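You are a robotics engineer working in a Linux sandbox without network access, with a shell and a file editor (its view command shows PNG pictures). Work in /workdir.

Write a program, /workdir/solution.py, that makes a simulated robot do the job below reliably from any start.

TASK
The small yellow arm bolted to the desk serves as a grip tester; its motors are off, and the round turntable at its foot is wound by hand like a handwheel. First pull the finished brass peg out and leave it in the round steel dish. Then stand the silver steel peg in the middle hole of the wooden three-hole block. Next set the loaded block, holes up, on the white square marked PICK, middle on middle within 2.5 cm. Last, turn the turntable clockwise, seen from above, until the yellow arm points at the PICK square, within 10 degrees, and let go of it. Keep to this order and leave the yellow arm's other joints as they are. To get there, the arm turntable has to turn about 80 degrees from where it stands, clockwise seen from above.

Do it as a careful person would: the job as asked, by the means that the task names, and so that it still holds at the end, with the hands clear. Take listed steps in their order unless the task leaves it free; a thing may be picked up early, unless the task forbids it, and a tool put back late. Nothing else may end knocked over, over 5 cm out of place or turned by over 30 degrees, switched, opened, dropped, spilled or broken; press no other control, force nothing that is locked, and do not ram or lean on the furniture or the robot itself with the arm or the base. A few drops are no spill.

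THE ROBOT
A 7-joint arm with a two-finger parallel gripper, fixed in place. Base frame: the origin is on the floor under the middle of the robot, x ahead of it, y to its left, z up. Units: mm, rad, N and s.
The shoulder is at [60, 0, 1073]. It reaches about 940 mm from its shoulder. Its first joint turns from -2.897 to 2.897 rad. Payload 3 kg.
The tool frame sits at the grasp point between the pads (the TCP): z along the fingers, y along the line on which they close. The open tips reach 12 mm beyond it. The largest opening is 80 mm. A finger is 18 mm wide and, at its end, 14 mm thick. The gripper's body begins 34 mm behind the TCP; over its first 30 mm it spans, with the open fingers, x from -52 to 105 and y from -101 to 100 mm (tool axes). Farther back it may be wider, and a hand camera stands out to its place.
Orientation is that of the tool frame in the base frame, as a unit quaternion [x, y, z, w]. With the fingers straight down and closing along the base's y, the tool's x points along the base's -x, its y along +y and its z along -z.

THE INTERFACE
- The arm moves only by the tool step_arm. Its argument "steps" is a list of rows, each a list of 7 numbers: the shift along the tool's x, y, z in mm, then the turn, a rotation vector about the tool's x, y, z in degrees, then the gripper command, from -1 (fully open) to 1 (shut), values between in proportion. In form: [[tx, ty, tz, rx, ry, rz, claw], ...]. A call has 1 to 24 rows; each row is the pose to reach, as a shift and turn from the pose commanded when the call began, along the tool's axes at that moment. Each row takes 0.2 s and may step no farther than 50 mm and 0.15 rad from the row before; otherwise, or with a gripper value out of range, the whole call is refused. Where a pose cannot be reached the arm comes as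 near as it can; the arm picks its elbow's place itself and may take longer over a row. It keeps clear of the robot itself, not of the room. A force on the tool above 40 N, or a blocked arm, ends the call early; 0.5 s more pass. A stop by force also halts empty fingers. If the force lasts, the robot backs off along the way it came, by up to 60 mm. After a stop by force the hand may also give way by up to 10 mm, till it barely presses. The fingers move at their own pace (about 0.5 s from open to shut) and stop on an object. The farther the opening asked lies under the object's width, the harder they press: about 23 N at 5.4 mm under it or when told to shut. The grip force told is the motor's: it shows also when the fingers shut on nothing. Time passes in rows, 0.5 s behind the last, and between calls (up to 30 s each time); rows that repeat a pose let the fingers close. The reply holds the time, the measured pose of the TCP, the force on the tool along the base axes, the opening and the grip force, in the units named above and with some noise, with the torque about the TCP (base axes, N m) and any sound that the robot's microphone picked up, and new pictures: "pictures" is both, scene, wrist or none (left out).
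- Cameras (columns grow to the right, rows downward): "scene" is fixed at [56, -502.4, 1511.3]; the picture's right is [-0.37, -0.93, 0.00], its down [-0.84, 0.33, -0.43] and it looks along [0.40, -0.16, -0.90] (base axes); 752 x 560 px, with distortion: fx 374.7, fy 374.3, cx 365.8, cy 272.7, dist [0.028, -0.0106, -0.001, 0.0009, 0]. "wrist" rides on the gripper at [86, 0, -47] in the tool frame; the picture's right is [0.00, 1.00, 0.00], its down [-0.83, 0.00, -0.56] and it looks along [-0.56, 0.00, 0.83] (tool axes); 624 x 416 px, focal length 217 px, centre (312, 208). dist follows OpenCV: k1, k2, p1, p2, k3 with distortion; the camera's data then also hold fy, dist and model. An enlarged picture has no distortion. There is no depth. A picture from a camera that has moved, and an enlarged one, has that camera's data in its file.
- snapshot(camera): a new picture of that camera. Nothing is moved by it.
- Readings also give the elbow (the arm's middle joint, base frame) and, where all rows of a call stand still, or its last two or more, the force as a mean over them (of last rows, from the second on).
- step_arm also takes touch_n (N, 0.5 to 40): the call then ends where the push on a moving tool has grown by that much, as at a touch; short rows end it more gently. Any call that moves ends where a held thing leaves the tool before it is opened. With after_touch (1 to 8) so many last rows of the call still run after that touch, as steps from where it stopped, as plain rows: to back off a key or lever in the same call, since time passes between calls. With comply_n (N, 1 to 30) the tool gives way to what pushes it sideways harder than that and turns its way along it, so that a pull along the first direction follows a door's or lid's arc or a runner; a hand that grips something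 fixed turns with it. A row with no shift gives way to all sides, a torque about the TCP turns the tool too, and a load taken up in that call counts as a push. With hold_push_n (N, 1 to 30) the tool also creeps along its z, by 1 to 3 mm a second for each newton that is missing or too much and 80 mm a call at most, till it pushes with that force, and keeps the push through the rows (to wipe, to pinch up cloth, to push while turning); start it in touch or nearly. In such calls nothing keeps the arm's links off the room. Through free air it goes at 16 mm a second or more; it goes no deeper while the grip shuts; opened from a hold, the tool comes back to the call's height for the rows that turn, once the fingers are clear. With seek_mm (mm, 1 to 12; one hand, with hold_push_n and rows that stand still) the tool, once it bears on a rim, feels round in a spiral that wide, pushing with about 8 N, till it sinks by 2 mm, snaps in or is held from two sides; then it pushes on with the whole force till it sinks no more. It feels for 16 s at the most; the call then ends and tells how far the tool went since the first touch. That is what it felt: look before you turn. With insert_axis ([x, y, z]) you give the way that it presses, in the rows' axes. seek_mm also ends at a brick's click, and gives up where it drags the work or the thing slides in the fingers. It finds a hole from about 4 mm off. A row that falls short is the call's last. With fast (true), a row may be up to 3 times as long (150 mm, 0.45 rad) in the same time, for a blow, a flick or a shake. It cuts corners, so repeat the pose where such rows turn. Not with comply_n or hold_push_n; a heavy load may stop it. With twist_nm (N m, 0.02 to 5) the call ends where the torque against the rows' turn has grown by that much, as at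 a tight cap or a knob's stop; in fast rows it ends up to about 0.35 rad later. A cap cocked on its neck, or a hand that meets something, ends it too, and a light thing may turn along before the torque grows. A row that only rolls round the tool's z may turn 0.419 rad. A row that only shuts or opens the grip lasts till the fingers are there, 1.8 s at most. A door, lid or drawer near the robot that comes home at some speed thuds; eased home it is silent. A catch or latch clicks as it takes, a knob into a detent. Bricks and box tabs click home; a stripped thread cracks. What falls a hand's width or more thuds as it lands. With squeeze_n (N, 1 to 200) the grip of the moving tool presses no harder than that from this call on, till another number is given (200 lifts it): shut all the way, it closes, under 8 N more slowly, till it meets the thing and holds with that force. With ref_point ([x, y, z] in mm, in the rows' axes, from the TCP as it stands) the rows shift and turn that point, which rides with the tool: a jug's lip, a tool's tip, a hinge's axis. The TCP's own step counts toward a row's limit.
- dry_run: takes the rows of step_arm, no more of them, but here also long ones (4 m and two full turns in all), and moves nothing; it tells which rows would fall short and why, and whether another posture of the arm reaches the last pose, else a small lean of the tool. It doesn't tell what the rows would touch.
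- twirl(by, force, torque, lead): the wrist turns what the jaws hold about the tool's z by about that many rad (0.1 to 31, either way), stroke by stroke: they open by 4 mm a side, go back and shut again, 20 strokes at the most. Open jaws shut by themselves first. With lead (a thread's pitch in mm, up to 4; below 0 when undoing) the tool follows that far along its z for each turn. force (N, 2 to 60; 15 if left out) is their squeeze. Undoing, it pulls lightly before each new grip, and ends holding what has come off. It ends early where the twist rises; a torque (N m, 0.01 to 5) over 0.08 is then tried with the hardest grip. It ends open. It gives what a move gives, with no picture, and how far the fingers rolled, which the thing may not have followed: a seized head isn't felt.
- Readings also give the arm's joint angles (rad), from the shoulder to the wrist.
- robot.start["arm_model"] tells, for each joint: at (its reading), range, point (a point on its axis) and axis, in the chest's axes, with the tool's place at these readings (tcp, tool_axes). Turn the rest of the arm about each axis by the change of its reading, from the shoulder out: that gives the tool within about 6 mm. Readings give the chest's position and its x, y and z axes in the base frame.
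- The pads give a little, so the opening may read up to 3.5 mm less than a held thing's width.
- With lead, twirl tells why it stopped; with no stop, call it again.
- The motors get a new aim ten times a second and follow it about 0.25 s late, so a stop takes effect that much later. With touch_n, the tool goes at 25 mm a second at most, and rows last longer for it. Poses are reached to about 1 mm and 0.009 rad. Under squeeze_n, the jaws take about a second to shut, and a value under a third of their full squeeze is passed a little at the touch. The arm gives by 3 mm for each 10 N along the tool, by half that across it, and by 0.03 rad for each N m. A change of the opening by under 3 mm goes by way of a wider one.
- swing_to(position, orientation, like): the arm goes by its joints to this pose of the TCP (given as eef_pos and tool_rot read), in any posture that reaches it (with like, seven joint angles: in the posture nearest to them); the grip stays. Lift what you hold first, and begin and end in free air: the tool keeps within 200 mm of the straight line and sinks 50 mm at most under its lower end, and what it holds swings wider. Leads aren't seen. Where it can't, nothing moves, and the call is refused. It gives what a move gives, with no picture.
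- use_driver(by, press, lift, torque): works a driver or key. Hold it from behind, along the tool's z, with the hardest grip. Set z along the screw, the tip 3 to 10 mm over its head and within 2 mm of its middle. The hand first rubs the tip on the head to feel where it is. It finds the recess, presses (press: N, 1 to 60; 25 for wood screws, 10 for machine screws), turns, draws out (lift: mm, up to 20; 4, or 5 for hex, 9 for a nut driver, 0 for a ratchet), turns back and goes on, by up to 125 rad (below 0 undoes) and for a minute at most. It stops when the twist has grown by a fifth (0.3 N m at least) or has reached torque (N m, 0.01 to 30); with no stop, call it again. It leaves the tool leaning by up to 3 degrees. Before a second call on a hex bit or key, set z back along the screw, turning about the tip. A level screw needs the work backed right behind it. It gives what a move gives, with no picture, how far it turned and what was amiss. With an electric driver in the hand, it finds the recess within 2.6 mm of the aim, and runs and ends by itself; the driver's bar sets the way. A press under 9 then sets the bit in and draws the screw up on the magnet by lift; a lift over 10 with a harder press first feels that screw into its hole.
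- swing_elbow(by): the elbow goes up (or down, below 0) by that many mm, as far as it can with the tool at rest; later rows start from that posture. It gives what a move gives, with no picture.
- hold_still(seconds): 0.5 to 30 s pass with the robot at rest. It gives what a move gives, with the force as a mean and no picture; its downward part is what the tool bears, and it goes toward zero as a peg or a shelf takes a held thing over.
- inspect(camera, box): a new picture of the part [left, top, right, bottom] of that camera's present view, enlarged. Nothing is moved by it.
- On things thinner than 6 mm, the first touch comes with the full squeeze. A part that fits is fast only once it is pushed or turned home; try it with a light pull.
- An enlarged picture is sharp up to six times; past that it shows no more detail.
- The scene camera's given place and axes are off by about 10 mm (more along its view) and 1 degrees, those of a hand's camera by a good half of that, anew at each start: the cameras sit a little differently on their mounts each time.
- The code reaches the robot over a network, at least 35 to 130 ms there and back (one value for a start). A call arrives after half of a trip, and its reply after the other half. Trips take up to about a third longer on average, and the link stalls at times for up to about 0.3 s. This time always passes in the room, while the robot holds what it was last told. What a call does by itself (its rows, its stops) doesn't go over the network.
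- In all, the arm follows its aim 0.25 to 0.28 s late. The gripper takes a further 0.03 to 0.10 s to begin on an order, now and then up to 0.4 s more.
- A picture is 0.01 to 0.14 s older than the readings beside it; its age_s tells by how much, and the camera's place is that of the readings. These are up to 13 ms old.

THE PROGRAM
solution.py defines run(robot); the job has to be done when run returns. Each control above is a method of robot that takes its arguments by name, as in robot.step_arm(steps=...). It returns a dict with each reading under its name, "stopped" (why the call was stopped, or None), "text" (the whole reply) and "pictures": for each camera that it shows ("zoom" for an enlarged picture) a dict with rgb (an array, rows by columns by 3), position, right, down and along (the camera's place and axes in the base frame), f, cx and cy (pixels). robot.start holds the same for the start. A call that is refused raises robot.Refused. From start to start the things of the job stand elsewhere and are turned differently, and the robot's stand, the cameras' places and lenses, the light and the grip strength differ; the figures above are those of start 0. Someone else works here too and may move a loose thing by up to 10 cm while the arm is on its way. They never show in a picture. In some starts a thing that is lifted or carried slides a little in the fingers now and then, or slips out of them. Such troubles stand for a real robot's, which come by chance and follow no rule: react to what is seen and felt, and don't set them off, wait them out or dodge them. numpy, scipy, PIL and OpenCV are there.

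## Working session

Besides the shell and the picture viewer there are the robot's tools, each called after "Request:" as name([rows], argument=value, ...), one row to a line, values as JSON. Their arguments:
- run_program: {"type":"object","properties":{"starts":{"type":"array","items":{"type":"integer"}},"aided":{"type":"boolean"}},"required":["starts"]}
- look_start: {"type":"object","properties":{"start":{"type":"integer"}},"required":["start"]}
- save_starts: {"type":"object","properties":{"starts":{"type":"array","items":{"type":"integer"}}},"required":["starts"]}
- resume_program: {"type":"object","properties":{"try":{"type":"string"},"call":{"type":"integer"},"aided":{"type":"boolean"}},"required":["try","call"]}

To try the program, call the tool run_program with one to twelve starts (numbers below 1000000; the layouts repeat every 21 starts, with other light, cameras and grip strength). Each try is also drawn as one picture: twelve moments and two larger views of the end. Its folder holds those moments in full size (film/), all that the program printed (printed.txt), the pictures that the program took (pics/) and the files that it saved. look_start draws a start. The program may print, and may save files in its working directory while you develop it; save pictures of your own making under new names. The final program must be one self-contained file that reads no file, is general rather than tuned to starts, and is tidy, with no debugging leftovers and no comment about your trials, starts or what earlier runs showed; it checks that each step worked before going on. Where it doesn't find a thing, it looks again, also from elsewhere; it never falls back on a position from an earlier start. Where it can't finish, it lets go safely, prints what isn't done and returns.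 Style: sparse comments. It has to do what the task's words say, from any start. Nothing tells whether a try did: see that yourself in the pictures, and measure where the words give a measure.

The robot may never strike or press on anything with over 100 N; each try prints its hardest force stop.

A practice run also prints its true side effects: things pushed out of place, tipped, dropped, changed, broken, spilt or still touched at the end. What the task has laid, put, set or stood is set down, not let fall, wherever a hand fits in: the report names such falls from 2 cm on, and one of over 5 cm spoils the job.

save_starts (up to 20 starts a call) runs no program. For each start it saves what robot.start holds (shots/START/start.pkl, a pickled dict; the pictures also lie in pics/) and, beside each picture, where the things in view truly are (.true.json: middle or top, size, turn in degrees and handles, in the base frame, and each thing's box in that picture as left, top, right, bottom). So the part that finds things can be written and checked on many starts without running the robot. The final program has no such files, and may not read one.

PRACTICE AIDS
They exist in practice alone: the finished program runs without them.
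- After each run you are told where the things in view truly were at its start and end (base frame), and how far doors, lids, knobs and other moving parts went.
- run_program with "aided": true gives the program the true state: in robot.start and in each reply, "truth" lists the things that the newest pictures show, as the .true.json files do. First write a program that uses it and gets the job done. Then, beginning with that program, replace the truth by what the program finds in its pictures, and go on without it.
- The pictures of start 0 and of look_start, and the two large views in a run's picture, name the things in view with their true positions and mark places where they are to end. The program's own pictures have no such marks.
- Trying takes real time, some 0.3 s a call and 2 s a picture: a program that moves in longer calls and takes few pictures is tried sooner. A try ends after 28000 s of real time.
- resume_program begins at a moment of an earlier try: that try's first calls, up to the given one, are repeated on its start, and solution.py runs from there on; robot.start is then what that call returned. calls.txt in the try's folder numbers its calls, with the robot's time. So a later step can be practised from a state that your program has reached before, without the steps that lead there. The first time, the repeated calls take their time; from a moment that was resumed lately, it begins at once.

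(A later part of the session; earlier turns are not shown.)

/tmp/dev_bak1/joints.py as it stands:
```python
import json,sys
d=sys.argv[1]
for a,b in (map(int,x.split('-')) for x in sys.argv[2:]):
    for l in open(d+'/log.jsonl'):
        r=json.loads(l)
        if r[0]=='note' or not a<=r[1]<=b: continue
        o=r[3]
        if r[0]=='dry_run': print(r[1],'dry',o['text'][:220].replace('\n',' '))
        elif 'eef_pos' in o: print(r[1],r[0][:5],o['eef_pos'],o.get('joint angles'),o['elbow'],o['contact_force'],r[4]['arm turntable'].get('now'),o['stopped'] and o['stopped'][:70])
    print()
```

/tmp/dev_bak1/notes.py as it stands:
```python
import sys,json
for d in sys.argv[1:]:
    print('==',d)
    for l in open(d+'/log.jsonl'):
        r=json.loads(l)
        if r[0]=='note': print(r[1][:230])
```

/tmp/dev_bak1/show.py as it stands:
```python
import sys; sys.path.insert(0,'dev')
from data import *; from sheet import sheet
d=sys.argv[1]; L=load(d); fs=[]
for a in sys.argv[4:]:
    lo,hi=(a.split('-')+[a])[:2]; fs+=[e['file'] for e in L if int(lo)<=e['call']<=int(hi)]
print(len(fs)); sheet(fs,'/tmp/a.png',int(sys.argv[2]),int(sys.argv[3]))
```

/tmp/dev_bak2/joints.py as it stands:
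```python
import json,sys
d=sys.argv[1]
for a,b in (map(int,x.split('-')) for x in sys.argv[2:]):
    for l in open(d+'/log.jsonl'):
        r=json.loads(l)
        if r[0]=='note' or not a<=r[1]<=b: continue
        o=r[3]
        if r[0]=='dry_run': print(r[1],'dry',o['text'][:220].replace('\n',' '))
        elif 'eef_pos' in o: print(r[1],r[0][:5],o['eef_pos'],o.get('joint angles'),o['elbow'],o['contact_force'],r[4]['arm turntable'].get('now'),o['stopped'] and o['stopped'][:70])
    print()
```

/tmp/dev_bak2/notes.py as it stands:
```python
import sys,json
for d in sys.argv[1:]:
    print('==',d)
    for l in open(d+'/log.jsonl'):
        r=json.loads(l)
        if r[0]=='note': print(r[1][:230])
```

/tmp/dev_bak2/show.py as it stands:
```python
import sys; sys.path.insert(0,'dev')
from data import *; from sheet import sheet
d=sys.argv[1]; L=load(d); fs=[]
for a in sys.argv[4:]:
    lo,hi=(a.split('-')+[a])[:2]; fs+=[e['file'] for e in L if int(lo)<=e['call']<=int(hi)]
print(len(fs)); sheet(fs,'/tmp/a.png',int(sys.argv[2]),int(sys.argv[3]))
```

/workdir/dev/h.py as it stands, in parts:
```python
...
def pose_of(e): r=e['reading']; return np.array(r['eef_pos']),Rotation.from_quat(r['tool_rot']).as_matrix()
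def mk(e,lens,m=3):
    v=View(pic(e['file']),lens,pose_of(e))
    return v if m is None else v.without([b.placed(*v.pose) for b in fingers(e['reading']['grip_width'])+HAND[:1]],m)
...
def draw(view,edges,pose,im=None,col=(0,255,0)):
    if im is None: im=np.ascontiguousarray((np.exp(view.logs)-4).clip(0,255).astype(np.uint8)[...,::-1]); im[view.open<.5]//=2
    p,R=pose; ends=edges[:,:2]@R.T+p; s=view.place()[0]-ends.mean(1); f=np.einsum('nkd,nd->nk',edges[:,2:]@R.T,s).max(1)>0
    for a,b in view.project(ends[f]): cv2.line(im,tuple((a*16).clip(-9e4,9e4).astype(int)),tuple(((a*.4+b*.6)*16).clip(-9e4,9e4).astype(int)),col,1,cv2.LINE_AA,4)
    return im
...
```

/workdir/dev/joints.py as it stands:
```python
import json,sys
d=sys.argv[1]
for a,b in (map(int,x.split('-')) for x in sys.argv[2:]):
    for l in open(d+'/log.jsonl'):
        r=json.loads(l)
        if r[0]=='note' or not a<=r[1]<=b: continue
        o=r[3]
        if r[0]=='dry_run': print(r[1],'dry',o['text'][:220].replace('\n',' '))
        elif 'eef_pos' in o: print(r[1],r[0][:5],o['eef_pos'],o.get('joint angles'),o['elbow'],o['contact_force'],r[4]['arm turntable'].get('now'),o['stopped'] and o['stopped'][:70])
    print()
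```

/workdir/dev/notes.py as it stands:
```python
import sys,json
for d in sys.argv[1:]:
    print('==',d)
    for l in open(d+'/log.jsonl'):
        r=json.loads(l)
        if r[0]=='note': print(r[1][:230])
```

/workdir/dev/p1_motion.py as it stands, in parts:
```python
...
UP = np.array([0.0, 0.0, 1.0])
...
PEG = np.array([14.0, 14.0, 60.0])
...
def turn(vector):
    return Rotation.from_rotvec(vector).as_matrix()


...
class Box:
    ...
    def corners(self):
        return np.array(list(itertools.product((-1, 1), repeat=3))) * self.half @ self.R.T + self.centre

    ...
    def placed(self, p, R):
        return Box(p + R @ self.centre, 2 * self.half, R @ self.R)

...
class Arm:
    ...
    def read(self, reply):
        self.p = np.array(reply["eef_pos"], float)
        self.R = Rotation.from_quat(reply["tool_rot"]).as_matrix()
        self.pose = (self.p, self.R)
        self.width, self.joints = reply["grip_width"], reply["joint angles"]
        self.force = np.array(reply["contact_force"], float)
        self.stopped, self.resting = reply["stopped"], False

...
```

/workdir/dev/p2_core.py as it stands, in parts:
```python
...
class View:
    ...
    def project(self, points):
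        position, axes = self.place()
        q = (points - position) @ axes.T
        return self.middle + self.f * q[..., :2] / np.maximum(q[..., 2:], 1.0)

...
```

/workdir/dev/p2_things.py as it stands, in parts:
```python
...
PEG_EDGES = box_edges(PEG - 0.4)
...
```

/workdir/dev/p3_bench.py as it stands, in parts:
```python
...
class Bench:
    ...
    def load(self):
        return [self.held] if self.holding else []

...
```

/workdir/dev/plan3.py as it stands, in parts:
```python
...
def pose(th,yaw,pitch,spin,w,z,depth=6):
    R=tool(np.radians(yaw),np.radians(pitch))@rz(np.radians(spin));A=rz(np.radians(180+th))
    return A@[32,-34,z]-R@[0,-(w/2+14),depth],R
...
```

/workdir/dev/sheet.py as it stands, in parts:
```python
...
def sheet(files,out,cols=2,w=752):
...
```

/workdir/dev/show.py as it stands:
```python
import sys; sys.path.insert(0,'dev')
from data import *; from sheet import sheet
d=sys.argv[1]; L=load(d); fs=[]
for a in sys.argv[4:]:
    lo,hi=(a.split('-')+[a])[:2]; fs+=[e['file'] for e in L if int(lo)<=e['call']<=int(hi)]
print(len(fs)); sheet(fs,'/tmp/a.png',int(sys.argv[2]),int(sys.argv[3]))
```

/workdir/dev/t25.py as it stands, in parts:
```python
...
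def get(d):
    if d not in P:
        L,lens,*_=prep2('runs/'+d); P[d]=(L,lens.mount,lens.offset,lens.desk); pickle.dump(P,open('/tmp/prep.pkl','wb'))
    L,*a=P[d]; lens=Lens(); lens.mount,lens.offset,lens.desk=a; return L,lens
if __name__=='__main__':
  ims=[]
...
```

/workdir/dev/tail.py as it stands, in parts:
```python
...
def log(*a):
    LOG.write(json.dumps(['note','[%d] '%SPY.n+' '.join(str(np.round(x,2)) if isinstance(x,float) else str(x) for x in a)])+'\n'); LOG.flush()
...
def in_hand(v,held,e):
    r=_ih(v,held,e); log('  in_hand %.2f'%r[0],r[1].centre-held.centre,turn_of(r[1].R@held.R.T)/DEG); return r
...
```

View /tmp/a.png

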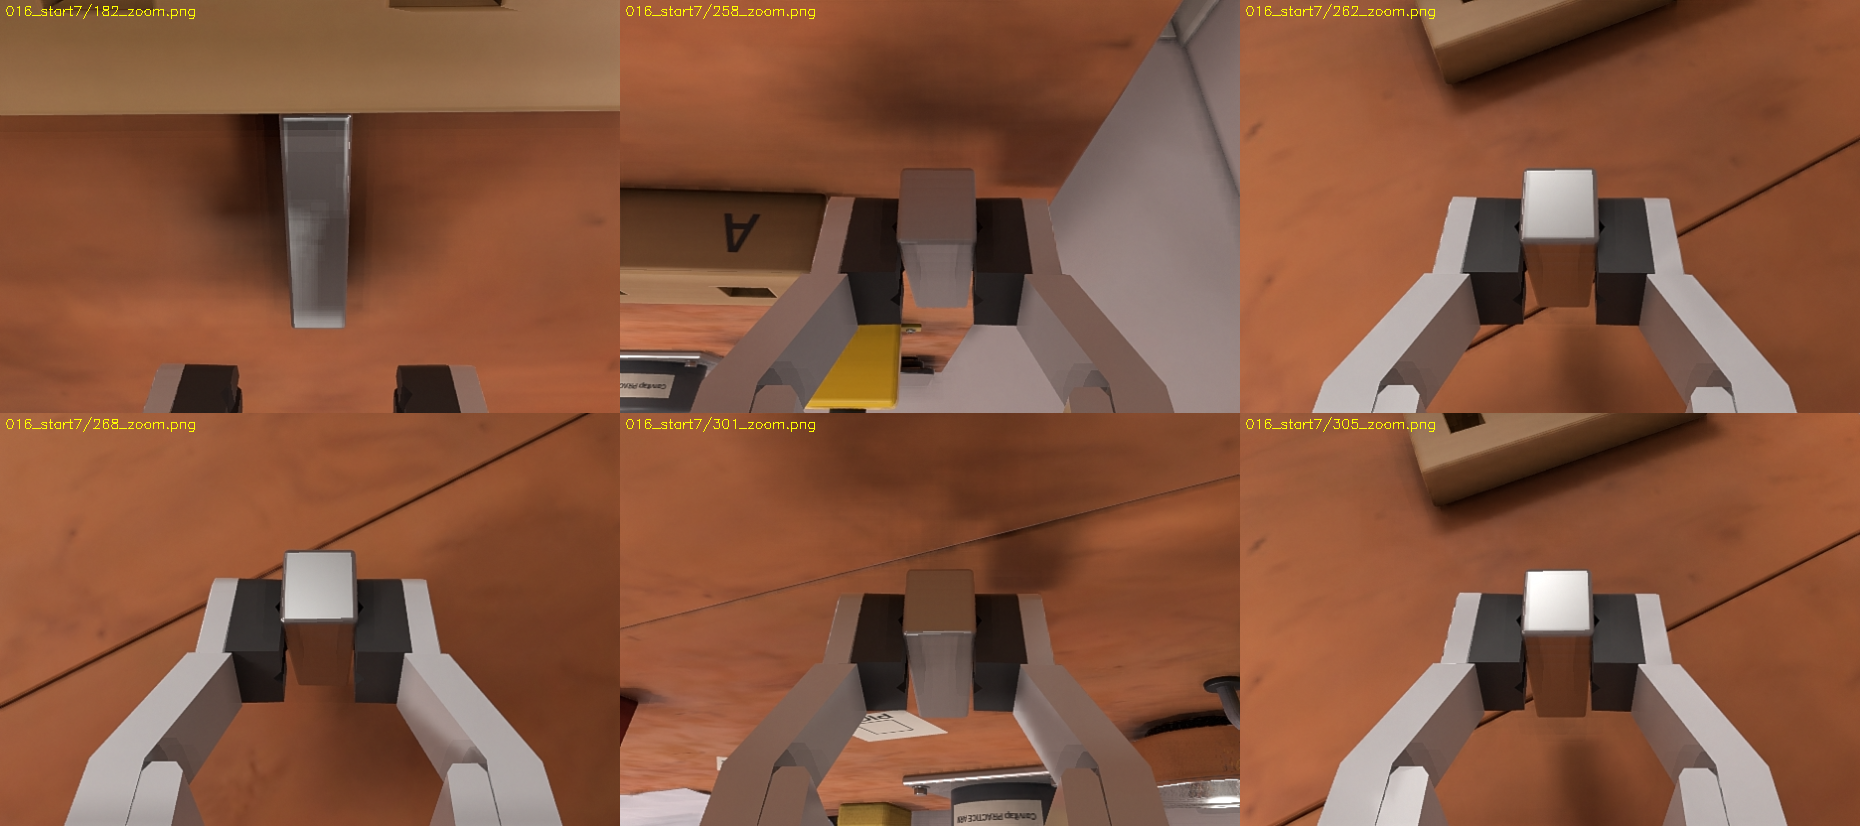

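```bash
cd /workdir; python3 dev/joints.py runs/016_start7 236-245 257-260; python3 dev/notes.py runs/016_start11 | grep -v '^\[[0-9]*\]      \(foot\|stop\|dish\|block\)' | cut -c1-200 | sed -n '30,75p'; python3 - <<'EOF'
import json
last=None
for l in open('runs/016_start11/log.jsonl'):
    r=json.loads(l)
    if r[0]!='note' and 'emergency stop knob' in r[4]:
        n=r[4]['emergency stop knob'].get('now')
        if n!=last: print(r[1],r[0],n,r[3].get('eef_pos'),r[3].get('contact_force')); last=n
EOF
```

```text
236 step_ [567.9, 244.1, 829.4] [-0.169, 0.848, 0.536, 1.632, 0.175, 1.382, 0.707] [348.0, -8.5, 1229.9] [-0.6, 0.5, -1.5] 80.0 None
237 step_ [568.5, 244.1, 811.1] [-0.175, 0.892, 0.543, 1.618, 0.148, 1.358, 0.709] [353.1, -6.7, 1219.0] [0.4, 0.4, 0.8] 80.0 stopped in row 11: the force on the tool changed by as much as was ask
238 step_ [568.5, 244.1, 811.1] [-0.175, 0.892, 0.543, 1.618, 0.148, 1.358, 0.709] [353.1, -6.7, 1219.0] [1.0, 0.4, 0.0] 80.0 None
239 step_ [567.9, 243.6, 849.6] [-0.192, 0.815, 0.562, 1.642, 0.175, 1.403, 0.723] [336.6, -8.2, 1238.1] [0.3, 0.4, 0.3] 80.0 None
240 dry every row is in reach
241 step_ [549.4, 252.5, 928.6] [-0.093, 0.281, 0.553, 2.133, -0.037, 0.86, 0.932] [216.4, 29.0, 1358.1] [1.0, 0.0, 0.5] 80.0 None
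242 step_ [549.3, 252.7, 928.7] [-0.093, 0.281, 0.553, 2.133, -0.035, 0.86, 0.932] [216.4, 29.0, 1358.1] [0.1, 0.4, -0.7] 80.0 None
245 dry would fall short: row 6, 7, 8 (row 6: joint 7 at its end (1 is at the shoulder); short by 1.0 mm and 1.134 rad; another posture of the arm reaches the last pose)

257 step_ [532.8, 260.1, 809.1] [0.052, 0.483, 0.415, 2.232, -0.407, 0.497, 1.223] [271.2, 44.1, 1317.9] [-0.1, -0.1, 0.3] 80.0 None
258 step_ [532.7, 260.0, 809.1] [0.052, 0.483, 0.415, 2.232, -0.407, 0.497, 1.223] [269.7, 43.1, 1316.1] [0.5, -0.5, 0.3] 80.0 None

[82]   held [ 7.4  0.2 10.7] tilt 19.6 true [ 7.2 -0.1 27.5] 5
[83]   choose 5.6s cost 277 of 11 [623.  277.2 825.3] head -5 tilt 4
[85]   feel False [ -0.  -0. -30.] went [  0.1   1.  -32. ] z 825.3
[89] SCENARIO ('steel', 'stop', 0, 0) {'name': 'steel peg', 'centre': [616.0, 282.0, 790.0], 'size': [14.0, 14.0, 60.0], 'yaw': -95.0, 'tilt': 0, 'foot_top_z': [760.0, 820.0]}
[89] !! move_steel Retry('scenario')
[89] >> free_hand
[91] >> survey
[104]   heading agreement 0.42
[104] stock 5.3s clutter 2136 theta 81.72 80.0 pick [0.1 0.  0. ] mount [ -4.    0.2 -13.9]
[104]      brass lying err [-2.4 -2.9  0. ] yaw -17.0 sc 0.70 [0.7, 0.49, 0.44, 0.43]
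[104]      steel  err [-0.9  0.5  0. ] yaw 5.0 sc 0.56 [0.56, 0.53, 0.51, 0.48]
[104] >> move_steel
[104] >> look_about steel
[127]   measure steel True  err [-0.7  0.2  0. ] yaw -1.8 sc 0.79 col 0.99 shown 1.00
[128]   choose 1.2s cost 172 of 12 [615.3 282.2 804. ] head 83 tilt 0 32
[132]   measure steel True  err [-0.1 -0.8  0. ] yaw -0.3 sc 0.96 col 0.78 shown 1.00
[136]   feel False [ -0.   -0.  -34.7] went [ -1.    0.3 -33.7] z 805.0
[140]   in_hand 0.95 [-1.4 -0.3  0.2] [-0.  0.  0.]
[140]   held [ 0.4 -0.  15.1] tilt 0.1 true [-1.1 -0.1 15.2] 0
[141]   choose 1.0s cost 4 of 4 [498.1  20.4 831.1] head 90 tilt 0
[144]   in_hand 0.88 [-2.  -0.   0.5] [-0.1  0.   0. ]
[144]   held [ 0.4 -0.  15.1] tilt 0.3 true [-0.5 -0.4 15.3] 0
[146]   measure block True  err [0.  0.3] yaw -0.3 sc 0.95 col 0.27 shown 0.44
[149]   in_hand 0.89 [-1.2 -0.3  0.2] [-0.3  0.  -0. ]
[149]   held [ 0.4 -0.  15.1] tilt 0.3 true [-1.3  0.2 15.8] 0
[149]   foot shift [-1.  -0.1  0. ]
[149]   measure block True  err [ 0.  -0.2] yaw -0.3 sc 0.92 col 0.10 shown 0.11
[154]   feel False [ -0.   -0.  -13.2] went [  0.6  -0.4 -11.9] z 823.4
[155]   feel True [ -0.   -0.  -18.3] went [  0.3   0.7 -12.2] z 811.2
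[162]   measure steel True  err [ 0.5 -0.4  0. ] yaw 0.1 sc 0.99 col 1.00 shown 1.00
[162] >> move_block
[167]   measure block True  err [0.1 0. ] yaw -0.2 sc 0.90 col 0.25 shown 0.44
[168]   choose 0.8s cost 22 of 30 [498.2  65.  777. ] head 90 tilt 0 72
[172]   measure block True  err [-0.1  0.4] yaw -0.2 sc 0.93 col 0.37 shown 0.44
[175]   feel False [ -0.   -0.  -25.9] went [  0.   -0.3 -26.9] z 776.0
[179]   in_hand 0.95 [-0.   0.1  0.6] [ 0. -0. -0.]
[179]   held [43.7 -0.   3. ] tilt 0.2 true [43.6  0.1  3.4] 0
[180]   choose 1.6s cost 0 of 20 [670.  123.7 776.1] head 90 tilt 0
[183]   in_hand 0.83 [3.  0.1 2.6] [-1.4 -2.2  0.2]
[183]   held [46.6  0.1  5.7] tilt 2.5 true [43.1 -0.2  4.5] 2
[185]   choose 1.1s cost 0 of 21 [669.9 126.8 776.9] head 90 tilt 3
[188]   in_hand 1.00 [ 0.   0.  -0.1] [-0.1  0.  -0. ]
[188]   held [46.6  0.1  5.7] tilt 0.2 true [44.1 -0.4  4.8] 2
[191]   feel True [ -0.   -0.  -19.8] went [-0.4  0.1 -9.7] z 777.0
[198]   measure block True  err [ 0.6 -0.5] yaw -0.2 sc 0.89 col 0.45 shown 0.44
[199]   measure steel True  err [-0.1 -0.1  0. ] yaw 0.3 sc 0.99 col 0.99 shown 1.00
1 swing_to 0.0 [301.6, 403.3, 1130.2] [0.4, 0.1, -0.3]
86 step_arm 0.1 [623.7, 272.8, 826.6] [-3.2, -10.0, 2.5]
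87 step_arm 0.0 [622.4, 278.3, 885.1] [-0.4, 0.7, -0.6]
136 step_arm 0.1 [615.5, 281.7, 805.0] [-0.6, -0.4, 0.7]
```

```bash
cd /workdir; python3 dev/notes.py runs/016_start11 | cut -c1-200 | grep -n '^\[\(7[0-9]\|8[0-2]\)\]'; python3 dev/show.py runs/016_start11 3 620 82 140 183; grep -h "in_hand" -A1 <(python3 dev/notes.py runs/01[3-6]_start* 2>/dev/null) | grep -v '^--' | paste - - | awk '{s=$0; if ($3<0.85) print s}' | cut -c1-220 | head -50
```

```text
32:[70]   GLANCE moved brass [739.3 245.5 789.2] -> [679.3 260.5 790. ]  err [-63.7   8.5  12. ] yaw -17.0 sc 0.69
33:[71]   measure steel True  err [-0.2  0.   0. ] yaw 0.1 sc 0.91 col 1.00 shown 1.00
34:[72]   choose 0.5s cost 0 of 12 [539.8 310.  797. ] head 0 tilt 0 32
35:[76]   measure steel True  err [-0.1  0.1  0. ] yaw 0.2 sc 0.92 col 1.00 shown 1.00
36:[78]   feel False [ -0.   -0.  -34.1] went [  0.2   0.5 -34.5] z 796.6
37:[82]   in_hand 0.68 [7.2 0.2 4. ] [-0.  19.6  0. ]
38:[82]   held [ 7.4  0.2 10.7] tilt 19.6 true [ 7.2 -0.1 27.5] 5
3
[85]   in_hand 0.73 [-0.2  0.4  0.1] [ 0.3 -0.   0. ]	[85]   held [-1.1  0.   7.9] tilt 0.3 true [-2.1  0.1  8.1] 0
[128]   in_hand 0.43 [-0.2 -0.   1.1] [ 0.1 -0.  -0. ]	[128]   held [44.4  0.   4.2] tilt 0.2 true [44.5 -0.   4. ] 0
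[132]   in_hand 0.42 [0.1 0.1 1. ] [ 0.1 -0.  -0. ]	[132]   held [44.4  0.   4.2] tilt 0.0 true [44.8  0.2  4.3] 0
[119]   in_hand 0.44 [-0.8 -0.6  0.5] [-0.  0. -0.]	[119]   held [44.5 -0.   4.3] tilt 0.2 true [44.1 -0.6  4.2] 0
[123]   in_hand 0.42 [-0.5 -0.3  0.9] [-0. -0.  0.]	[123]   held [44.5 -0.   4.3] tilt 0.2 true [44.6  0.   4.4] 0
[83]   in_hand 0.80 [-0.7 -0.2 -0.5] [-0.1 -0.  -0. ]	[83]   held [1.9 0.  7.2] tilt 0.1 true [0.5 0.4 7.1] 0
[123]   in_hand 0.44 [1.4 0.2 0.9] [-0.1 -0.   0. ]	[123]   held [42.8  0.   4.4] tilt 0.2 true [42.3  0.3  4.6] 0
[127]   in_hand 0.39 [-0.9  0.1  0.9] [ 0.1  0.  -0. ]	[127]   held [42.8  0.   4.4] tilt 0.2 true [41.9 -0.5  3.8] 0
[147]   in_hand 0.50 [-0.5  0.4  0.4] [-0.1 -0.  -0. ]	[147]   held [44.3  0.   4.5] tilt 0.3 true [43.9  0.5  4.1] 0
[151]   in_hand 0.48 [-0.3  0.3  0.7] [ 0. -0. -0.]	[151]   held [44.3  0.   4.5] tilt 0.3 true [43.9 -0.1  4.8] 0
[234]   in_hand 0.50 [-0.9  0.4  0.8] [-0.1  0.  -0. ]	[234]   held [43.9  0.   3.4] tilt 0.4 true [42.8  0.7  3.3] 0
[238]   in_hand 0.48 [-0.7  0.5  0.4] [-0.1 -0.   0. ]	[238]   held [43.9  0.   3.4] tilt 0.3 true [43.   0.2  3.6] 1
[118]   in_hand 0.53 [-0.4  0.5  0.4] [-0. -0.  0.]	[118]   held [43.2  0.   4.9] tilt 0.3 true [43.8 -0.1  4.2] 0
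[153]   in_hand 0.46 [-0.1  0.3  0.8] [0.1 0.  0. ]	[153]   held [52.  -0.   4.8] tilt 0.2 true [52.  -0.1  4.2] 0
[157]   in_hand 0.48 [-0.3 -0.1  0.8] [ 0. -0. -0.]	[157]   held [52.  -0.   4.8] tilt 0.4 true [51.8  0.1  4.7] 1
```

View /tmp/a.png

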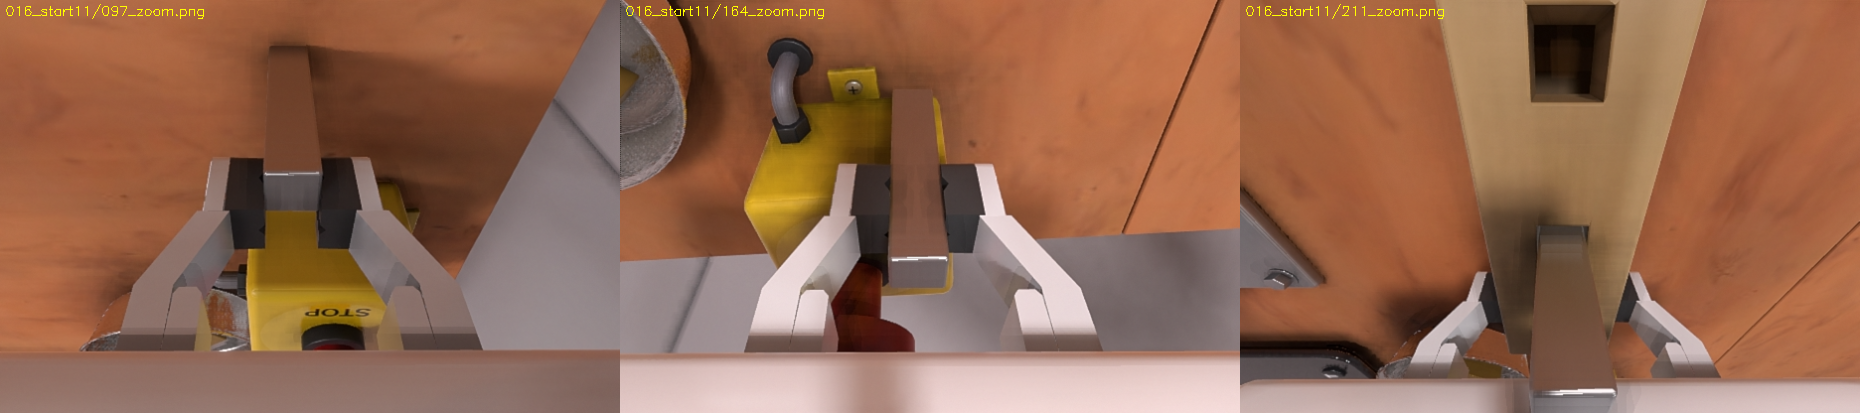

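```bash
cd /workdir; cat dev/data.py; cat > dev/t27.py <<'EOF'
import json,glob,numpy as np,sys
from scipy.spatial.transform import Rotation
np.set_printoptions(precision=1,suppress=True)
for d in sorted(glob.glob(sys.argv[1])):
    try: L=[json.loads(l) for l in open(d+'/log.jsonl')]
    except: continue
    last=None
    for r in L:
        if r[0]!='step_arm': continue
        o=r[3]; p=np.array(o['eef_pos']); R=Rotation.from_quat(o['tool_rot']).as_matrix()
        if o['gripper_force']>8 and o['grip_width']>8:
            n=min((k for k in ('brass peg','steel peg','peg block') if k in r[4] and (o['grip_width']>30)==(k=='peg block')),key=lambda k:np.linalg.norm(r[4][k]['centre']-p))
            last=last or [n,None]
    for i,r in enumerate(L):
        if r[0]=='note' and ' held [' in r[1] and 'true' in r[1]:
            s=r[1]; t=np.array(s.split('true [')[1].split(']')[0].split(),float); h=np.array(s.split('held [')[1].split(']')[0].split(),float)
            new=any(x[0]=='note' and 'feel False' in x[1] for x in L[max(0,i-7):i])
            ih=L[i-1][1]; sh=np.array(ih.split('[')[2].split(']')[0].split(),float) if 'in_hand' in ih else np.zeros(3)
            if np.abs(t-h).max()>2.8 or np.abs(sh).max()>2.8: print(d[5:],ih[:70],'|',s.split(']',1)[1])
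EOF
python3 dev/t27.py 'runs/0*'; python3 dev/notes.py runs/016_start11 | cut -c1-200 | sed -n '24,32p'; python3 dev/notes.py runs/01[3-6]_start* 2>/dev/null | grep GLANCE | cut -c1-200
```

```text
import json,glob,os,cv2,numpy as np
def pic(f):
    c=json.load(open(f[:-4]+'.json')); c={k:(np.array(v) if isinstance(v,list) else v) for k,v in c.items()}
    c['rgb']=cv2.imread(f)[:,:,::-1].copy(); c['file']=f; return c
def load(d):
    """[(call, kind, picture, last reading, truth)] in order"""
    files=[f for f in sorted(glob.glob(d+'/pics/*.png'),key=lambda f:int(os.path.basename(f).split('_')[0])) if not os.path.basename(f).startswith('000')]
    out=[]; last=None; i=0
    for l in open(d+'/log.jsonl'):
        r=json.loads(l)
        if r[0]=='note': continue
        if 'eef_pos' in r[3]: last=r[3]
        if r[0] in('snapshot','inspect'):
            if i>=len(files): break
            f=files[i]; i+=1
            out.append(dict(call=r[1],kind=f.split('_')[-1][:-4],file=f,reading=last,truth=r[4]))
    return out
def proj(c,P):
    d=(np.array(P,float)-c['position']); z=d@c['along']; return np.stack([c['cx']+c['f']*(d@c['right'])/z,c['cy']+c['f']*(d@c['down'])/z],-1)
[50]   held [10.2 -0.  17.1] tilt 0.2 true [10.1  0.2 17.1] 0
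[51]   choose 1.6s cost 9 of 43 [758.1 236.  803.2] head -45 tilt 28
[55]   in_hand 0.98 [-0.7 -0.1  0.7] [-0. -0. -0.]
[55]   held [10.2 -0.  17.1] tilt 57.8 true [ 9.6  0.4 17.3] 58
[57]   measure dish True  err [-0.4  1.1] yaw -0.0 sc 0.88 col 0.63 shown 0.44
[59]   feel True [ -0.   -0.  -20.8] went [  0.   -0.1 -10.1] z 803.9
[66]   measure brass True leaning 74/90 err [-3.7 -6.5 11.2] yaw 152.6 sc 0.89 col 0.89 shown 1.00
[66] >> move_steel
[70]   GLANCE moved brass [739.3 245.5 789.2] -> [679.3 260.5 790. ]  err [-63.7   8.5  12. ] yaw -17.0 sc 0.69Traceback (most recent call last):
  File "/workdir/dev/t27.py", line 18, in <module>
    ih=L[i-1][1]; sh=np.array(ih.split('[')[2].split(']')[0].split(),float) if 'in_hand' in ih else np.zeros(3)
                                                                               ^^^^^^^^^^^^^^^
TypeError: argument of type 'int' is not iterable
```

```bash
cd /workdir; sed -i 's/ih=L\[i-1\]\[1\];/ih=str(L[i-1][1]);/' dev/t27.py; python3 dev/t27.py 'runs/0*'; for d in runs/01[3-6]_start*; do python3 dev/notes.py $d 2>/dev/null | grep "GLANCE\|leaning" | sed "s|^|${d:5} |" | cut -c1-200; done
```

```text
012_start4 79 |    held [ 1.8  0.2 22. ] tilt 5.3 true [-0.3  0.2 27.5] 1
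012_start4 145 |    held [-20.   -0.2  17.2] tilt 1.3 true [-14.7  -0.3  13.7] 0
012_start4 150 |    held [-19.8  -0.2  17.2] tilt 0.4 true [-14.8  -0.2  13.9] 1
013_start27 [50]   in_hand 0.92 [ 6.7  0.2 12.2] [ 0.  0. -0.] |    held [18.2  0.2 27.1] tilt 0.1 true [18.5  0.1 26. ] 0
015_start10 [86]   in_hand 0.96 [-1.4  0.2  8.9] [ 0.  0. -0.] |    held [-16.7   0.2   3.9] tilt 42.4 true [-12.8  -0.   -7.5] 35
015_start10 [90]   in_hand 0.81 [-0.1 -0.  -0.1] [-0. -0.  0.] |    held [-16.7   0.2   3.9] tilt 70.7 true [-13.1   0.5  -7.3] 63
015_start12 [92]   in_hand 0.84 [-0.8 -0.1  5.7] [ 0.  0. -0.] |    held [10.9 -0.1 13.5] tilt 74.9 true [11.4 -0.2  9.4] 109
015_start12 [98]   in_hand 0.86 [-0.2  0.4 -0.6] [0. 0. 0.] |    held [10.9 -0.1 13.5] tilt 75.1 true [12.  -0.2  9.7] 109
015_start14 [81]   in_hand 0.80 [ 1.3  0.1 22.1] [-1. -0. -0.] |    held [ 0.6  0.1 29.2] tilt 0.5 true [ 2.1  0.7 28.3] 3
015_start14 [194]   in_hand 0.82 [-3.1  0.3  5.5] [-0.1  0.  -0. ] |    held [-2.9  0.3 11.8] tilt 0.1 true [-1.2  0.1  6.5] 0
015_start14 [198]   in_hand 0.83 [-0.2 -0.1 -3.7] [-0. -0. -0.] |    held [-3.1  0.2  8.1] tilt 0.3 true [-1.2  0.4  5.6] 0
015_start14 [216]   in_hand 0.86 [-3.1  0.9  2.5] [ 0.  0. -0.] |    held [-4.   0.6  8.8] tilt 0.3 true [-0.7  0.3  6.1] 0
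015_start14 [224]   in_hand 0.88 [ 0.1 -0.6  2.3] [ 0. -0. -0.] |    held [-4.   0.5  6.4] tilt 0.2 true [-1.1 -0.1  6. ] 0
015_start9 [248]   in_hand 0.81 [-3.2  0.1  1.5] [ 0. -0. -0.] |    held [-17.5   0.1  13.8] tilt 0.1 true [-15.1   0.1  12.4] 180
016_start11 [82]   in_hand 0.68 [7.2 0.2 4. ] [-0.  19.6  0. ] |    held [ 7.4  0.2 10.7] tilt 19.6 true [ 7.2 -0.1 27.5] 5
016_start11 [183]   in_hand 0.83 [3.  0.1 2.6] [-1.4 -2.2  0.2] |    held [46.6  0.1  5.7] tilt 2.5 true [43.1 -0.2  4.5] 2
016_start19 [48]   in_hand 0.92 [ 9.6 -0.1 12.8] [ 0. -0. -0.] |    held [21.1 -0.1 29.2] tilt 0.0 true [20.4 -0.3 29.4] 0
016_start7 [162]   in_hand 0.82 [ 6.  0. -2.] [ 0.  -6.9  0. ] |    held [25.9  0.   6.3] tilt 88.7 true [25.7 -0.7  6.9] 90
016_start7 [229]   in_hand 0.81 [ 0.1 -0.5 14.1] [-0.  23.8  0. ] |    held [-14.4  -0.5  28. ] tilt 23.7 true [-14.9  -0.1  14. ] 180
016_start7 [234]   in_hand 0.88 [-2.6  0.1  2.4] [ 0. -0.  0.] |    held [-17.1  -0.4  30.4] tilt 0.1 true [-15.   -0.5  14.2] 156
016_start7 [270]   in_hand 0.79 [-3.   0.   0.9] [ 0.1 -0.   0. ] |    held [-19.1   0.   12.8] tilt 0.3 true [-16.3   0.5  11.5] 180
016_start9 [140]   in_hand 0.69 [-4.7 -0.3  4.6] [ 0.1 -8.3  0. ] |    held [-18.5  -0.3   9.1] tilt 42.6 true [-15.5   0.    8.9] 55
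016_start9 [144]   in_hand 0.75 [0.6 0.1 2.9] [-0. -0. -0.] |    held [-17.9  -0.2  12. ] tilt 0.1 true [-15.2  -0.1   9.1] 12
015_start10 [70]      brass leaning 38/35 err [ 1.7  4.1 -1.1] yaw 90.0 sc 0.50 [0.5, 0.49, 0.49, 0.48]
015_start10 [75]   measure brass True leaning 35/35 err [-0.2 -0.1 -0.7] yaw 91.1 sc 0.99 col 0.87 shown 1.00
015_start10 [80]   measure brass True leaning 37/35 err [-1.   0.1 -0.3] yaw 99.3 sc 0.92 col 0.93 shown 1.00
015_start10 [101]   measure brass True leaning 38/90 err [-19.4  -5.5  27.4] yaw -131.6 sc 0.75 col 0.80 shown 1.00
015_start10 [169]   GLANCE moved brass [757.4 316.4 788.4] -> [756.3 301.6 778. ] lying err [ -4.7 -19.4   0. ] yaw 90.0 sc 0.78
015_start14 [138]      steel leaning 74/90 err [ 1.4 -3.5  8. ] yaw 90.0 sc 0.67 [0.67, 0.64, 0.59, 0.57]
015_start14 [144]   measure steel True leaning 43/90 err [-4.9  4.1  9.6] yaw 68.2 sc 0.60 col 1.00 shown 1.00
015_start14 [154]   GLANCE moved steel [526.6 227.3 767. ] -> [541.6 222.3 767. ] lying err [-2.4  1.3  0. ] yaw -90.0 sc 0.97
015_start7 [80]   GLANCE moved brass [683.3 229.1 767. ] -> [763.3 264.1 767. ] lying err [-0.7 -0.9  0. ] yaw -44.0 sc 0.84
015_start7 [91]   GLANCE moved brass [685.3 219.9 767. ] -> [762.8 264.9 767. ] lying err [-1.2 -0.1  0. ] yaw 11.0 sc 0.87
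015_start7 [129]   GLANCE moved brass [687.3 220.6 767. ] -> [762.3 265.6 767. ] lying err [-1.7  0.6  0. ] yaw -21.0 sc 0.80
015_start7 [140]   GLANCE moved brass [686.9 219.7 767. ] -> [764.4 264.7 767. ] lying err [ 0.4 -0.3  0. ] yaw -49.0 sc 0.80
015_start7 [177]   GLANCE moved brass [695.6 214.8 767. ] -> [763.1 264.8 767. ] lying err [-0.9 -0.2  0. ] yaw 0.0 sc 0.84
015_start7 [188]   GLANCE moved brass [685.9 220.  767. ] -> [763.4 265.  767. ] lying err [-0.6  0.   0. ] yaw -1.0 sc 0.79
015_start7 [227]   GLANCE moved brass [694.5 216.2 767. ] -> [764.5 266.2 767. ] lying err [0.5 1.2 0. ] yaw -1.0 sc 0.79
015_start7 [238]   GLANCE moved brass [687.  219.1 767. ] -> [764.5 266.6 767. ] lying err [0.5 1.6 0. ] yaw -1.0 sc 0.80
015_start7 [305]   GLANCE moved brass [687.3 220.1 767. ] -> [764.8 262.6 767. ] lying err [ 0.8 -2.4  0. ] yaw 85.0 sc 0.83
015_start7 [316]   GLANCE moved brass [686.  220.9 767. ] -> [763.5 263.4 767. ] lying err [-0.5 -1.6  0. ] yaw 85.0 sc 0.90
015_start7 [317]   measure brass True leaning 37/90 err [-7.3  0.7 28.3] yaw 82.3 sc 0.65 col 0.96 shown 1.00
015_start7 [356]   GLANCE moved brass [686.5 220.  767. ] -> [764. 265. 767.] lying err [0. 0. 0.] yaw -60.0 sc 0.81
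015_start7 [367]   GLANCE moved brass [686.8 219.1 767. ] -> [761.8 264.1 767. ] lying err [-1.2  0.1  0. ] yaw -79.0 sc 0.81
015_start7 [372]   GLANCE moved dish [812.1 305.8 777. ] -> [818.1 299.8 777. ]  err [ 3.1 -1.2] yaw 0.0 sc 0.57
015_start9 [105]      steel leaning 57/56 err [ 0.1  2.1 -1.8] yaw 100.0 sc 0.65 [0.65, 0.61, 0.56, 0.52]
015_start9 [110]   measure steel True leaning 53/56 err [-0.3  0.7 -1.2] yaw 86.0 sc 0.85 col 0.96 shown 1.00
015_start9 [120]   GLANCE moved steel [521.9 195.6 767. ] -> [576.9 140.6 790. ]  err [-1.1 26.6  6. ] yaw -4.0 sc 0.77
015_start9 [125]   GLANCE moved steel [576.2 141.  790. ] -> [578.7 116.  782.2] leaning 57/56 err [ 0.7  2.  -1.8] yaw 101.0 sc 0.88
015_start9 [126]   measure steel True leaning 40/56 err [-26.    1.5  -3.3] yaw -142.6 sc 0.71 col 0.82 shown 0.75
015_start9 [131]   measure steel True leaning 37/56 err [-19.5  -7.9   2.2] yaw -86.8 sc 0.65 col 0.55 shown 0.59
016_start11 [66]   measure brass True leaning 74/90 err [-3.7 -6.5 11.2] yaw 152.6 sc 0.89 col 0.89 shown 1.00
016_start11 [70]   GLANCE moved brass [739.3 245.5 789.2] -> [679.3 260.5 790. ]  err [-63.7   8.5  12. ] yaw -17.0 sc 0.69
016_start18 [64]   measure brass True leaning 77/90 err [-1.1 -5.7  9.3] yaw -81.1 sc 0.82 col 0.83 shown 1.00
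016_start7 [129]   measure steel True leaning 58/58 err [ 0.3  0.4 -1.8] yaw 90.3 sc 0.92 col 0.99 shown 1.00
016_start7 [139]   GLANCE moved steel [352.2 316.9 767. ] -> [392.2 346.9 767. ] lying err [  2.2   7.9 -15. ] yaw -74.0 sc 0.91
016_start7 [140]   measure steel True leaning 59/58 err [ 0.9  0.6 -2.1] yaw 90.7 sc 0.98 col 1.00 shown 1.00
016_start7 [150]   GLANCE moved steel [352.3 317.2 767. ] -> [374.8 337.2 767. ] lying err [-1.2 -0.8  0. ] yaw -89.0 sc 1.00
016_start7 [156]   measure steel True leaning 82/90 err [-5.  -0.2 -1.4] yaw 90.1 sc 0.95 col 0.73 shown 1.00
016_start7 [213]   GLANCE moved steel [318.1 363.2 767. ] -> [368.1 428.2 767. ] lying err [0.1 0.2 0. ] yaw 89.0 sc 0.87
016_start7 [243]   GLANCE moved steel [558.1 248.7 790. ] -> [548.1 253.7 767. ] lying err [-0.9  0.7  0. ] yaw 49.0 sc 0.90
016_start9 [108]      steel leaning 57/55 err [ 2.8  3.5 -1.8] yaw 102.0 sc 0.62 [0.62, 0.51, 0.5, 0.48]
016_start9 [127]   measure steel True leaning 68/55 err [ 2.4  2.1 -7.7] yaw 98.2 sc 0.99 col 0.97 shown 1.00
016_start9 [132]   measure steel True leaning 52/55 err [-2.9  2.   4.5] yaw 112.7 sc 0.99 col 0.63 shown 0.59
016_start9 [156]   GLANCE moved steel [516.7 108.3 790. ] -> [511.7  98.3 790. ]  err [-0.3 -0.7  0. ] yaw -1.0 sc 0.99
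```

```bash
cd /workdir; cat > dev/mkhand.py <<'EOF'
exec(open('dev/t25.py').read().split("if __name__")[0])
out=[]
for d in sorted(glob.glob('runs/01[35-9]_start*')+glob.glob('runs/0[2-9]*_start*')):
    if not os.path.exists(d+'/log.jsonl'): continue
    raw=[json.loads(l) for l in open(d+'/log.jsonl')]
    if not any(r[0]=='note' and 'in_hand' in r[1] for r in raw) or not any(r[0]!='note' and r[4] for r in raw): continue
    L,lens=get(d[5:]); prior=None; last=None; prev=None
    for r in raw:
        if r[0]=='step_arm':
            o=r[3]; p=np.array(o['eef_pos']); R=Rotation.from_quat(o['tool_rot']).as_matrix()
            if last is not None and last['grip_width']>20 and 9<o['grip_width']<16 and o['gripper_force']>8:
                n=min((k for k in ('brass peg','steel peg') if k in r[4]),key=lambda k:np.linalg.norm(r[4][k]['centre']-p)); t=r[4][n]
                ax=UP if t['tilt']%180<3 else np.cross(R[:,1],UP) if abs(t['tilt']-90)<3 else None
                prior=None
                if ax is not None:
                    a=(ax@R)*[1,0,1]; a/=np.linalg.norm(a); y=np.array([0,1.,0])
                    prior=(n,((t['centre']-p)@R)*[1,0,1],np.c_[np.cross(y,a),y,a])
            if o['grip_width']>20 or o['grip_width']<9: prior=None
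            last=o
        if r[0]=='note' and 'in_hand' in r[1] and prior:
            c=int(r[1][1:r[1].index(']')]); e=[e for e in L if e['call']==c][0]; t=e['truth'][prior[0]]; p,R=pose_of(e)
            out.append(dict(run=d[5:],call=c,name=prior[0],c0=prior[1],R0=prior[2],true=(t['centre']-p)@R,tilt=t['tilt'],e=e))
pickle.dump(out,open('/tmp/hand.pkl','wb')); print(len(out))
EOF
python3 dev/mkhand.py
cat > dev/t28.py <<'EOF'
exec(open('dev/t25.py').read().split("if __name__")[0])
C=pickle.load(open('/tmp/hand.pkl','rb'))
if len(sys.argv)>1: exec(open(sys.argv[1]).read())
rng=np.random.default_rng(0); t0=time.time()
for mode in ('real','shifted'):
  errs=[]
  for c in C:
    L,lens=get(c['run']); v=mk(c['e'],lens,None); c0=c['c0']; R0=c['R0']
    if mode=='shifted':
        if np.abs(c0-c['true']).max()>3: continue
        down=v.pose[1].T@-UP*[1,0,1]; c0=c0-rng.uniform(3,22)*down+rng.uniform(-1,1)*np.array([3,0,1]); R0=turn([0,rng.uniform(-.05,.05),0])@R0
    s,h=in_hand(v,Box(c0,PEG,R0),PEG_EDGES)
    if s<=0.45: h=Box(c0,PEG,R0)
    tilt=np.degrees(np.arccos(min(1,abs(h.placed(*v.pose).R[2,2])))); T=min(c['tilt'],180-c['tilt'])
    e=np.abs(h.centre-c['true']).max(); errs.append((e,abs(tilt-T)))
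    if e>3 or abs(tilt-T)>5: print(mode,c['run'],c['call'],c['name'],'%.2f'%s,'prior',c0-c['true'],'err',h.centre-c['true'],'tilt %.0f/%.0f'%(tilt,T))
  errs=np.array(errs); print(mode,len(errs),'median',np.median(errs,0),'>3:',(errs[:,0]>3).sum(),'>6:',(errs[:,0]>6).sum(),'tilt>5',(errs[:,1]>5).sum(),'%.0fs'%(time.time()-t0))
EOF
python3 dev/t28.py
```

```text
117
real 015_start14 194 steel peg 0.82 prior [ 0.7  -0.12 -0.2 ] err [-1.87  0.2   5.33] tilt 0/0
real 015_start14 203 steel peg 0.89 prior [0.38 0.46 0.4 ] err [-3.31  0.57  3.35] tilt 0/0
real 015_start14 216 steel peg 0.86 prior [ 0.18 -0.34  0.2 ] err [-3.77  0.33  2.97] tilt 0/0
real 016_start11 82 steel peg 0.68 prior [ -7.04   0.1  -20.79] err [  0.15   0.34 -16.81] tilt 20/5
real 016_start19 52 brass peg 0.61 prior [ -9.37   0.45 -12.51] err [-2.63  0.25  1.1 ] tilt 71/56
real 016_start7 229 steel peg 0.80 prior [-0.14  0.11  0.05] err [-2.57 -0.33 10.83] tilt 15/0
real 117 median [0.59 0.15] >3: 5 >6: 2 tilt>5 3 79s
shifted 013_start21 85 steel peg 0.68 prior [  1.68  -0.09 -14.27] err [  0.18   0.36 -15.82] tilt 23/0
shifted 013_start23 86 steel peg 0.82 prior [-0.64 -0.02 -8.75] err [-3.47 -0.03 -1.17] tilt 13/0
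shifted 013_start37 84 steel peg 0.80 prior [  0.96  -0.04 -11.14] err [-3.15  0.1  -3.88] tilt 26/0
shifted 015_start11 52 brass peg 0.81 prior [ 5.8  -0.52 -3.87] err [ 3.6  -0.69  0.28] tilt 66/64
shifted 015_start11 81 steel peg 0.90 prior [  0.23   0.37 -19.16] err [ -0.05   0.32 -23.99] tilt 1/0
shifted 015_start14 172 steel peg 0.81 prior [18.91 -0.04 -6.7 ] err [-5.93  0.23  2.15] tilt 1/0
shifted 015_start14 194 steel peg 0.80 prior [  2.64  -0.12 -10.41] err [-1.59  0.2   4.75] tilt 1/0
shifted 015_start14 216 steel peg 0.88 prior [ -0.33  -0.34 -18.6 ] err [-3.69  0.33  2.22] tilt 2/0
shifted 015_start14 224 steel peg 0.82 prior [-0.17  0.09 -3.15] err [-3.58  0.27 -1.86] tilt 21/0
shifted 015_start9 83 steel peg 0.73 prior [  2.58  -0.19 -10.73] err [ 4.27  0.54 -0.69] tilt 2/0
shifted 015_start9 162 steel peg 0.78 prior [-4.43  0.34 -8.17] err [-13.52   0.38   1.39] tilt 80/90
shifted 015_start9 275 steel peg 0.75 prior [ 3.42  0.62 -9.09] err [ 6.07  0.59 -7.35] tilt 17/0
shifted 016_start18 49 brass peg 0.88 prior [-1.48 -0.01 -4.48] err [5.17 0.42 7.02] tilt 2/0
shifted 016_start18 86 steel peg 0.83 prior [ -0.42  -0.3  -19.3 ] err [ -2.02  -0.43 -21.35] tilt 1/0
shifted 016_start20 88 steel peg 0.72 prior [  0.03   0.11 -18.89] err [ 3.56  0.25 -0.63] tilt 19/0
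shifted 016_start7 229 steel peg 0.82 prior [10.89  0.11 -3.18] err [-2.59 -0.36  9.38] tilt 13/0
shifted 016_start7 234 steel peg 0.70 prior [ 16.52   0.5  -13.5 ] err [ 3.37  0.33 -2.69] tilt 22/24
shifted 016_start7 270 steel peg 0.74 prior [16.02 -0.5  -2.97] err [ 3.3  -0.58  6.14] tilt 17/0
shifted 111 median [0.95 1.64] >3: 18 >6: 8 tilt>5 9 275s
```

```bash
cd /workdir; cat > dev/t29.py <<'EOF'
exec(open('dev/t25.py').read().split("if __name__")[0])
C=pickle.load(open('/tmp/hand.pkl','rb'))
W=[('015_start14',194),('015_start14',216),('016_start11',82),('016_start19',52),('013_start21',85),('013_start37',84),('015_start11',81),('016_start18',86),('016_start18',49),('015_start9',162),('015_start9',275),('016_start20',88)]
ims=[]
for c in C:
    if (c['run'],c['call']) in W:
        L,lens=get(c['run']); v=mk(c['e'],lens,None); p,R=v.pose
        im=draw(v,PEG_EDGES,(p+R@c['true'],R@c['R0']))
        px=v.project(Box(c['true'],PEG,c['R0']).placed(p,R).corners()).mean(0).astype(int)
        x0=np.clip(px[0]-110,0,400); y0=np.clip(px[1]-150,0,116); im=im[y0:y0+300,x0:x0+220].copy()
        cv2.putText(im,c['run'][2:]+' %d'%c['call'],(2,12),0,.45,(0,255,255)); ims.append(im)
sheet(ims,'/tmp/a.png',6,320)
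EOF
python3 dev/t29.py; cat dev/sheet.py
```

```text
import sys,cv2,numpy as np
def sheet(files,out,cols=2,w=752):
    ims=[]
    for f in files:
        im=cv2.imread(f) if isinstance(f,str) else f
        h=int(im.shape[0]*w/im.shape[1]); im=cv2.resize(im,(w,h),interpolation=cv2.INTER_AREA if w<im.shape[1] else cv2.INTER_CUBIC)
        if isinstance(f,str): cv2.putText(im,f.replace('runs/','').replace('pics/',''),(5,15),0,.45,(0,255,255),1)
        ims.append(im)
    H=max(i.shape[0] for i in ims)
    ims=[np.pad(i,((0,H-i.shape[0]),(0,0),(0,0))) for i in ims]
    while len(ims)%cols: ims.append(np.zeros_like(ims[0]))
    cv2.imwrite(out,np.vstack([np.hstack(ims[i:i+cols]) for i in range(0,len(ims),cols)]))
if __name__=='__main__':
    sheet(sys.argv[4:],sys.argv[1],int(sys.argv[2]),int(sys.argv[3]))
```

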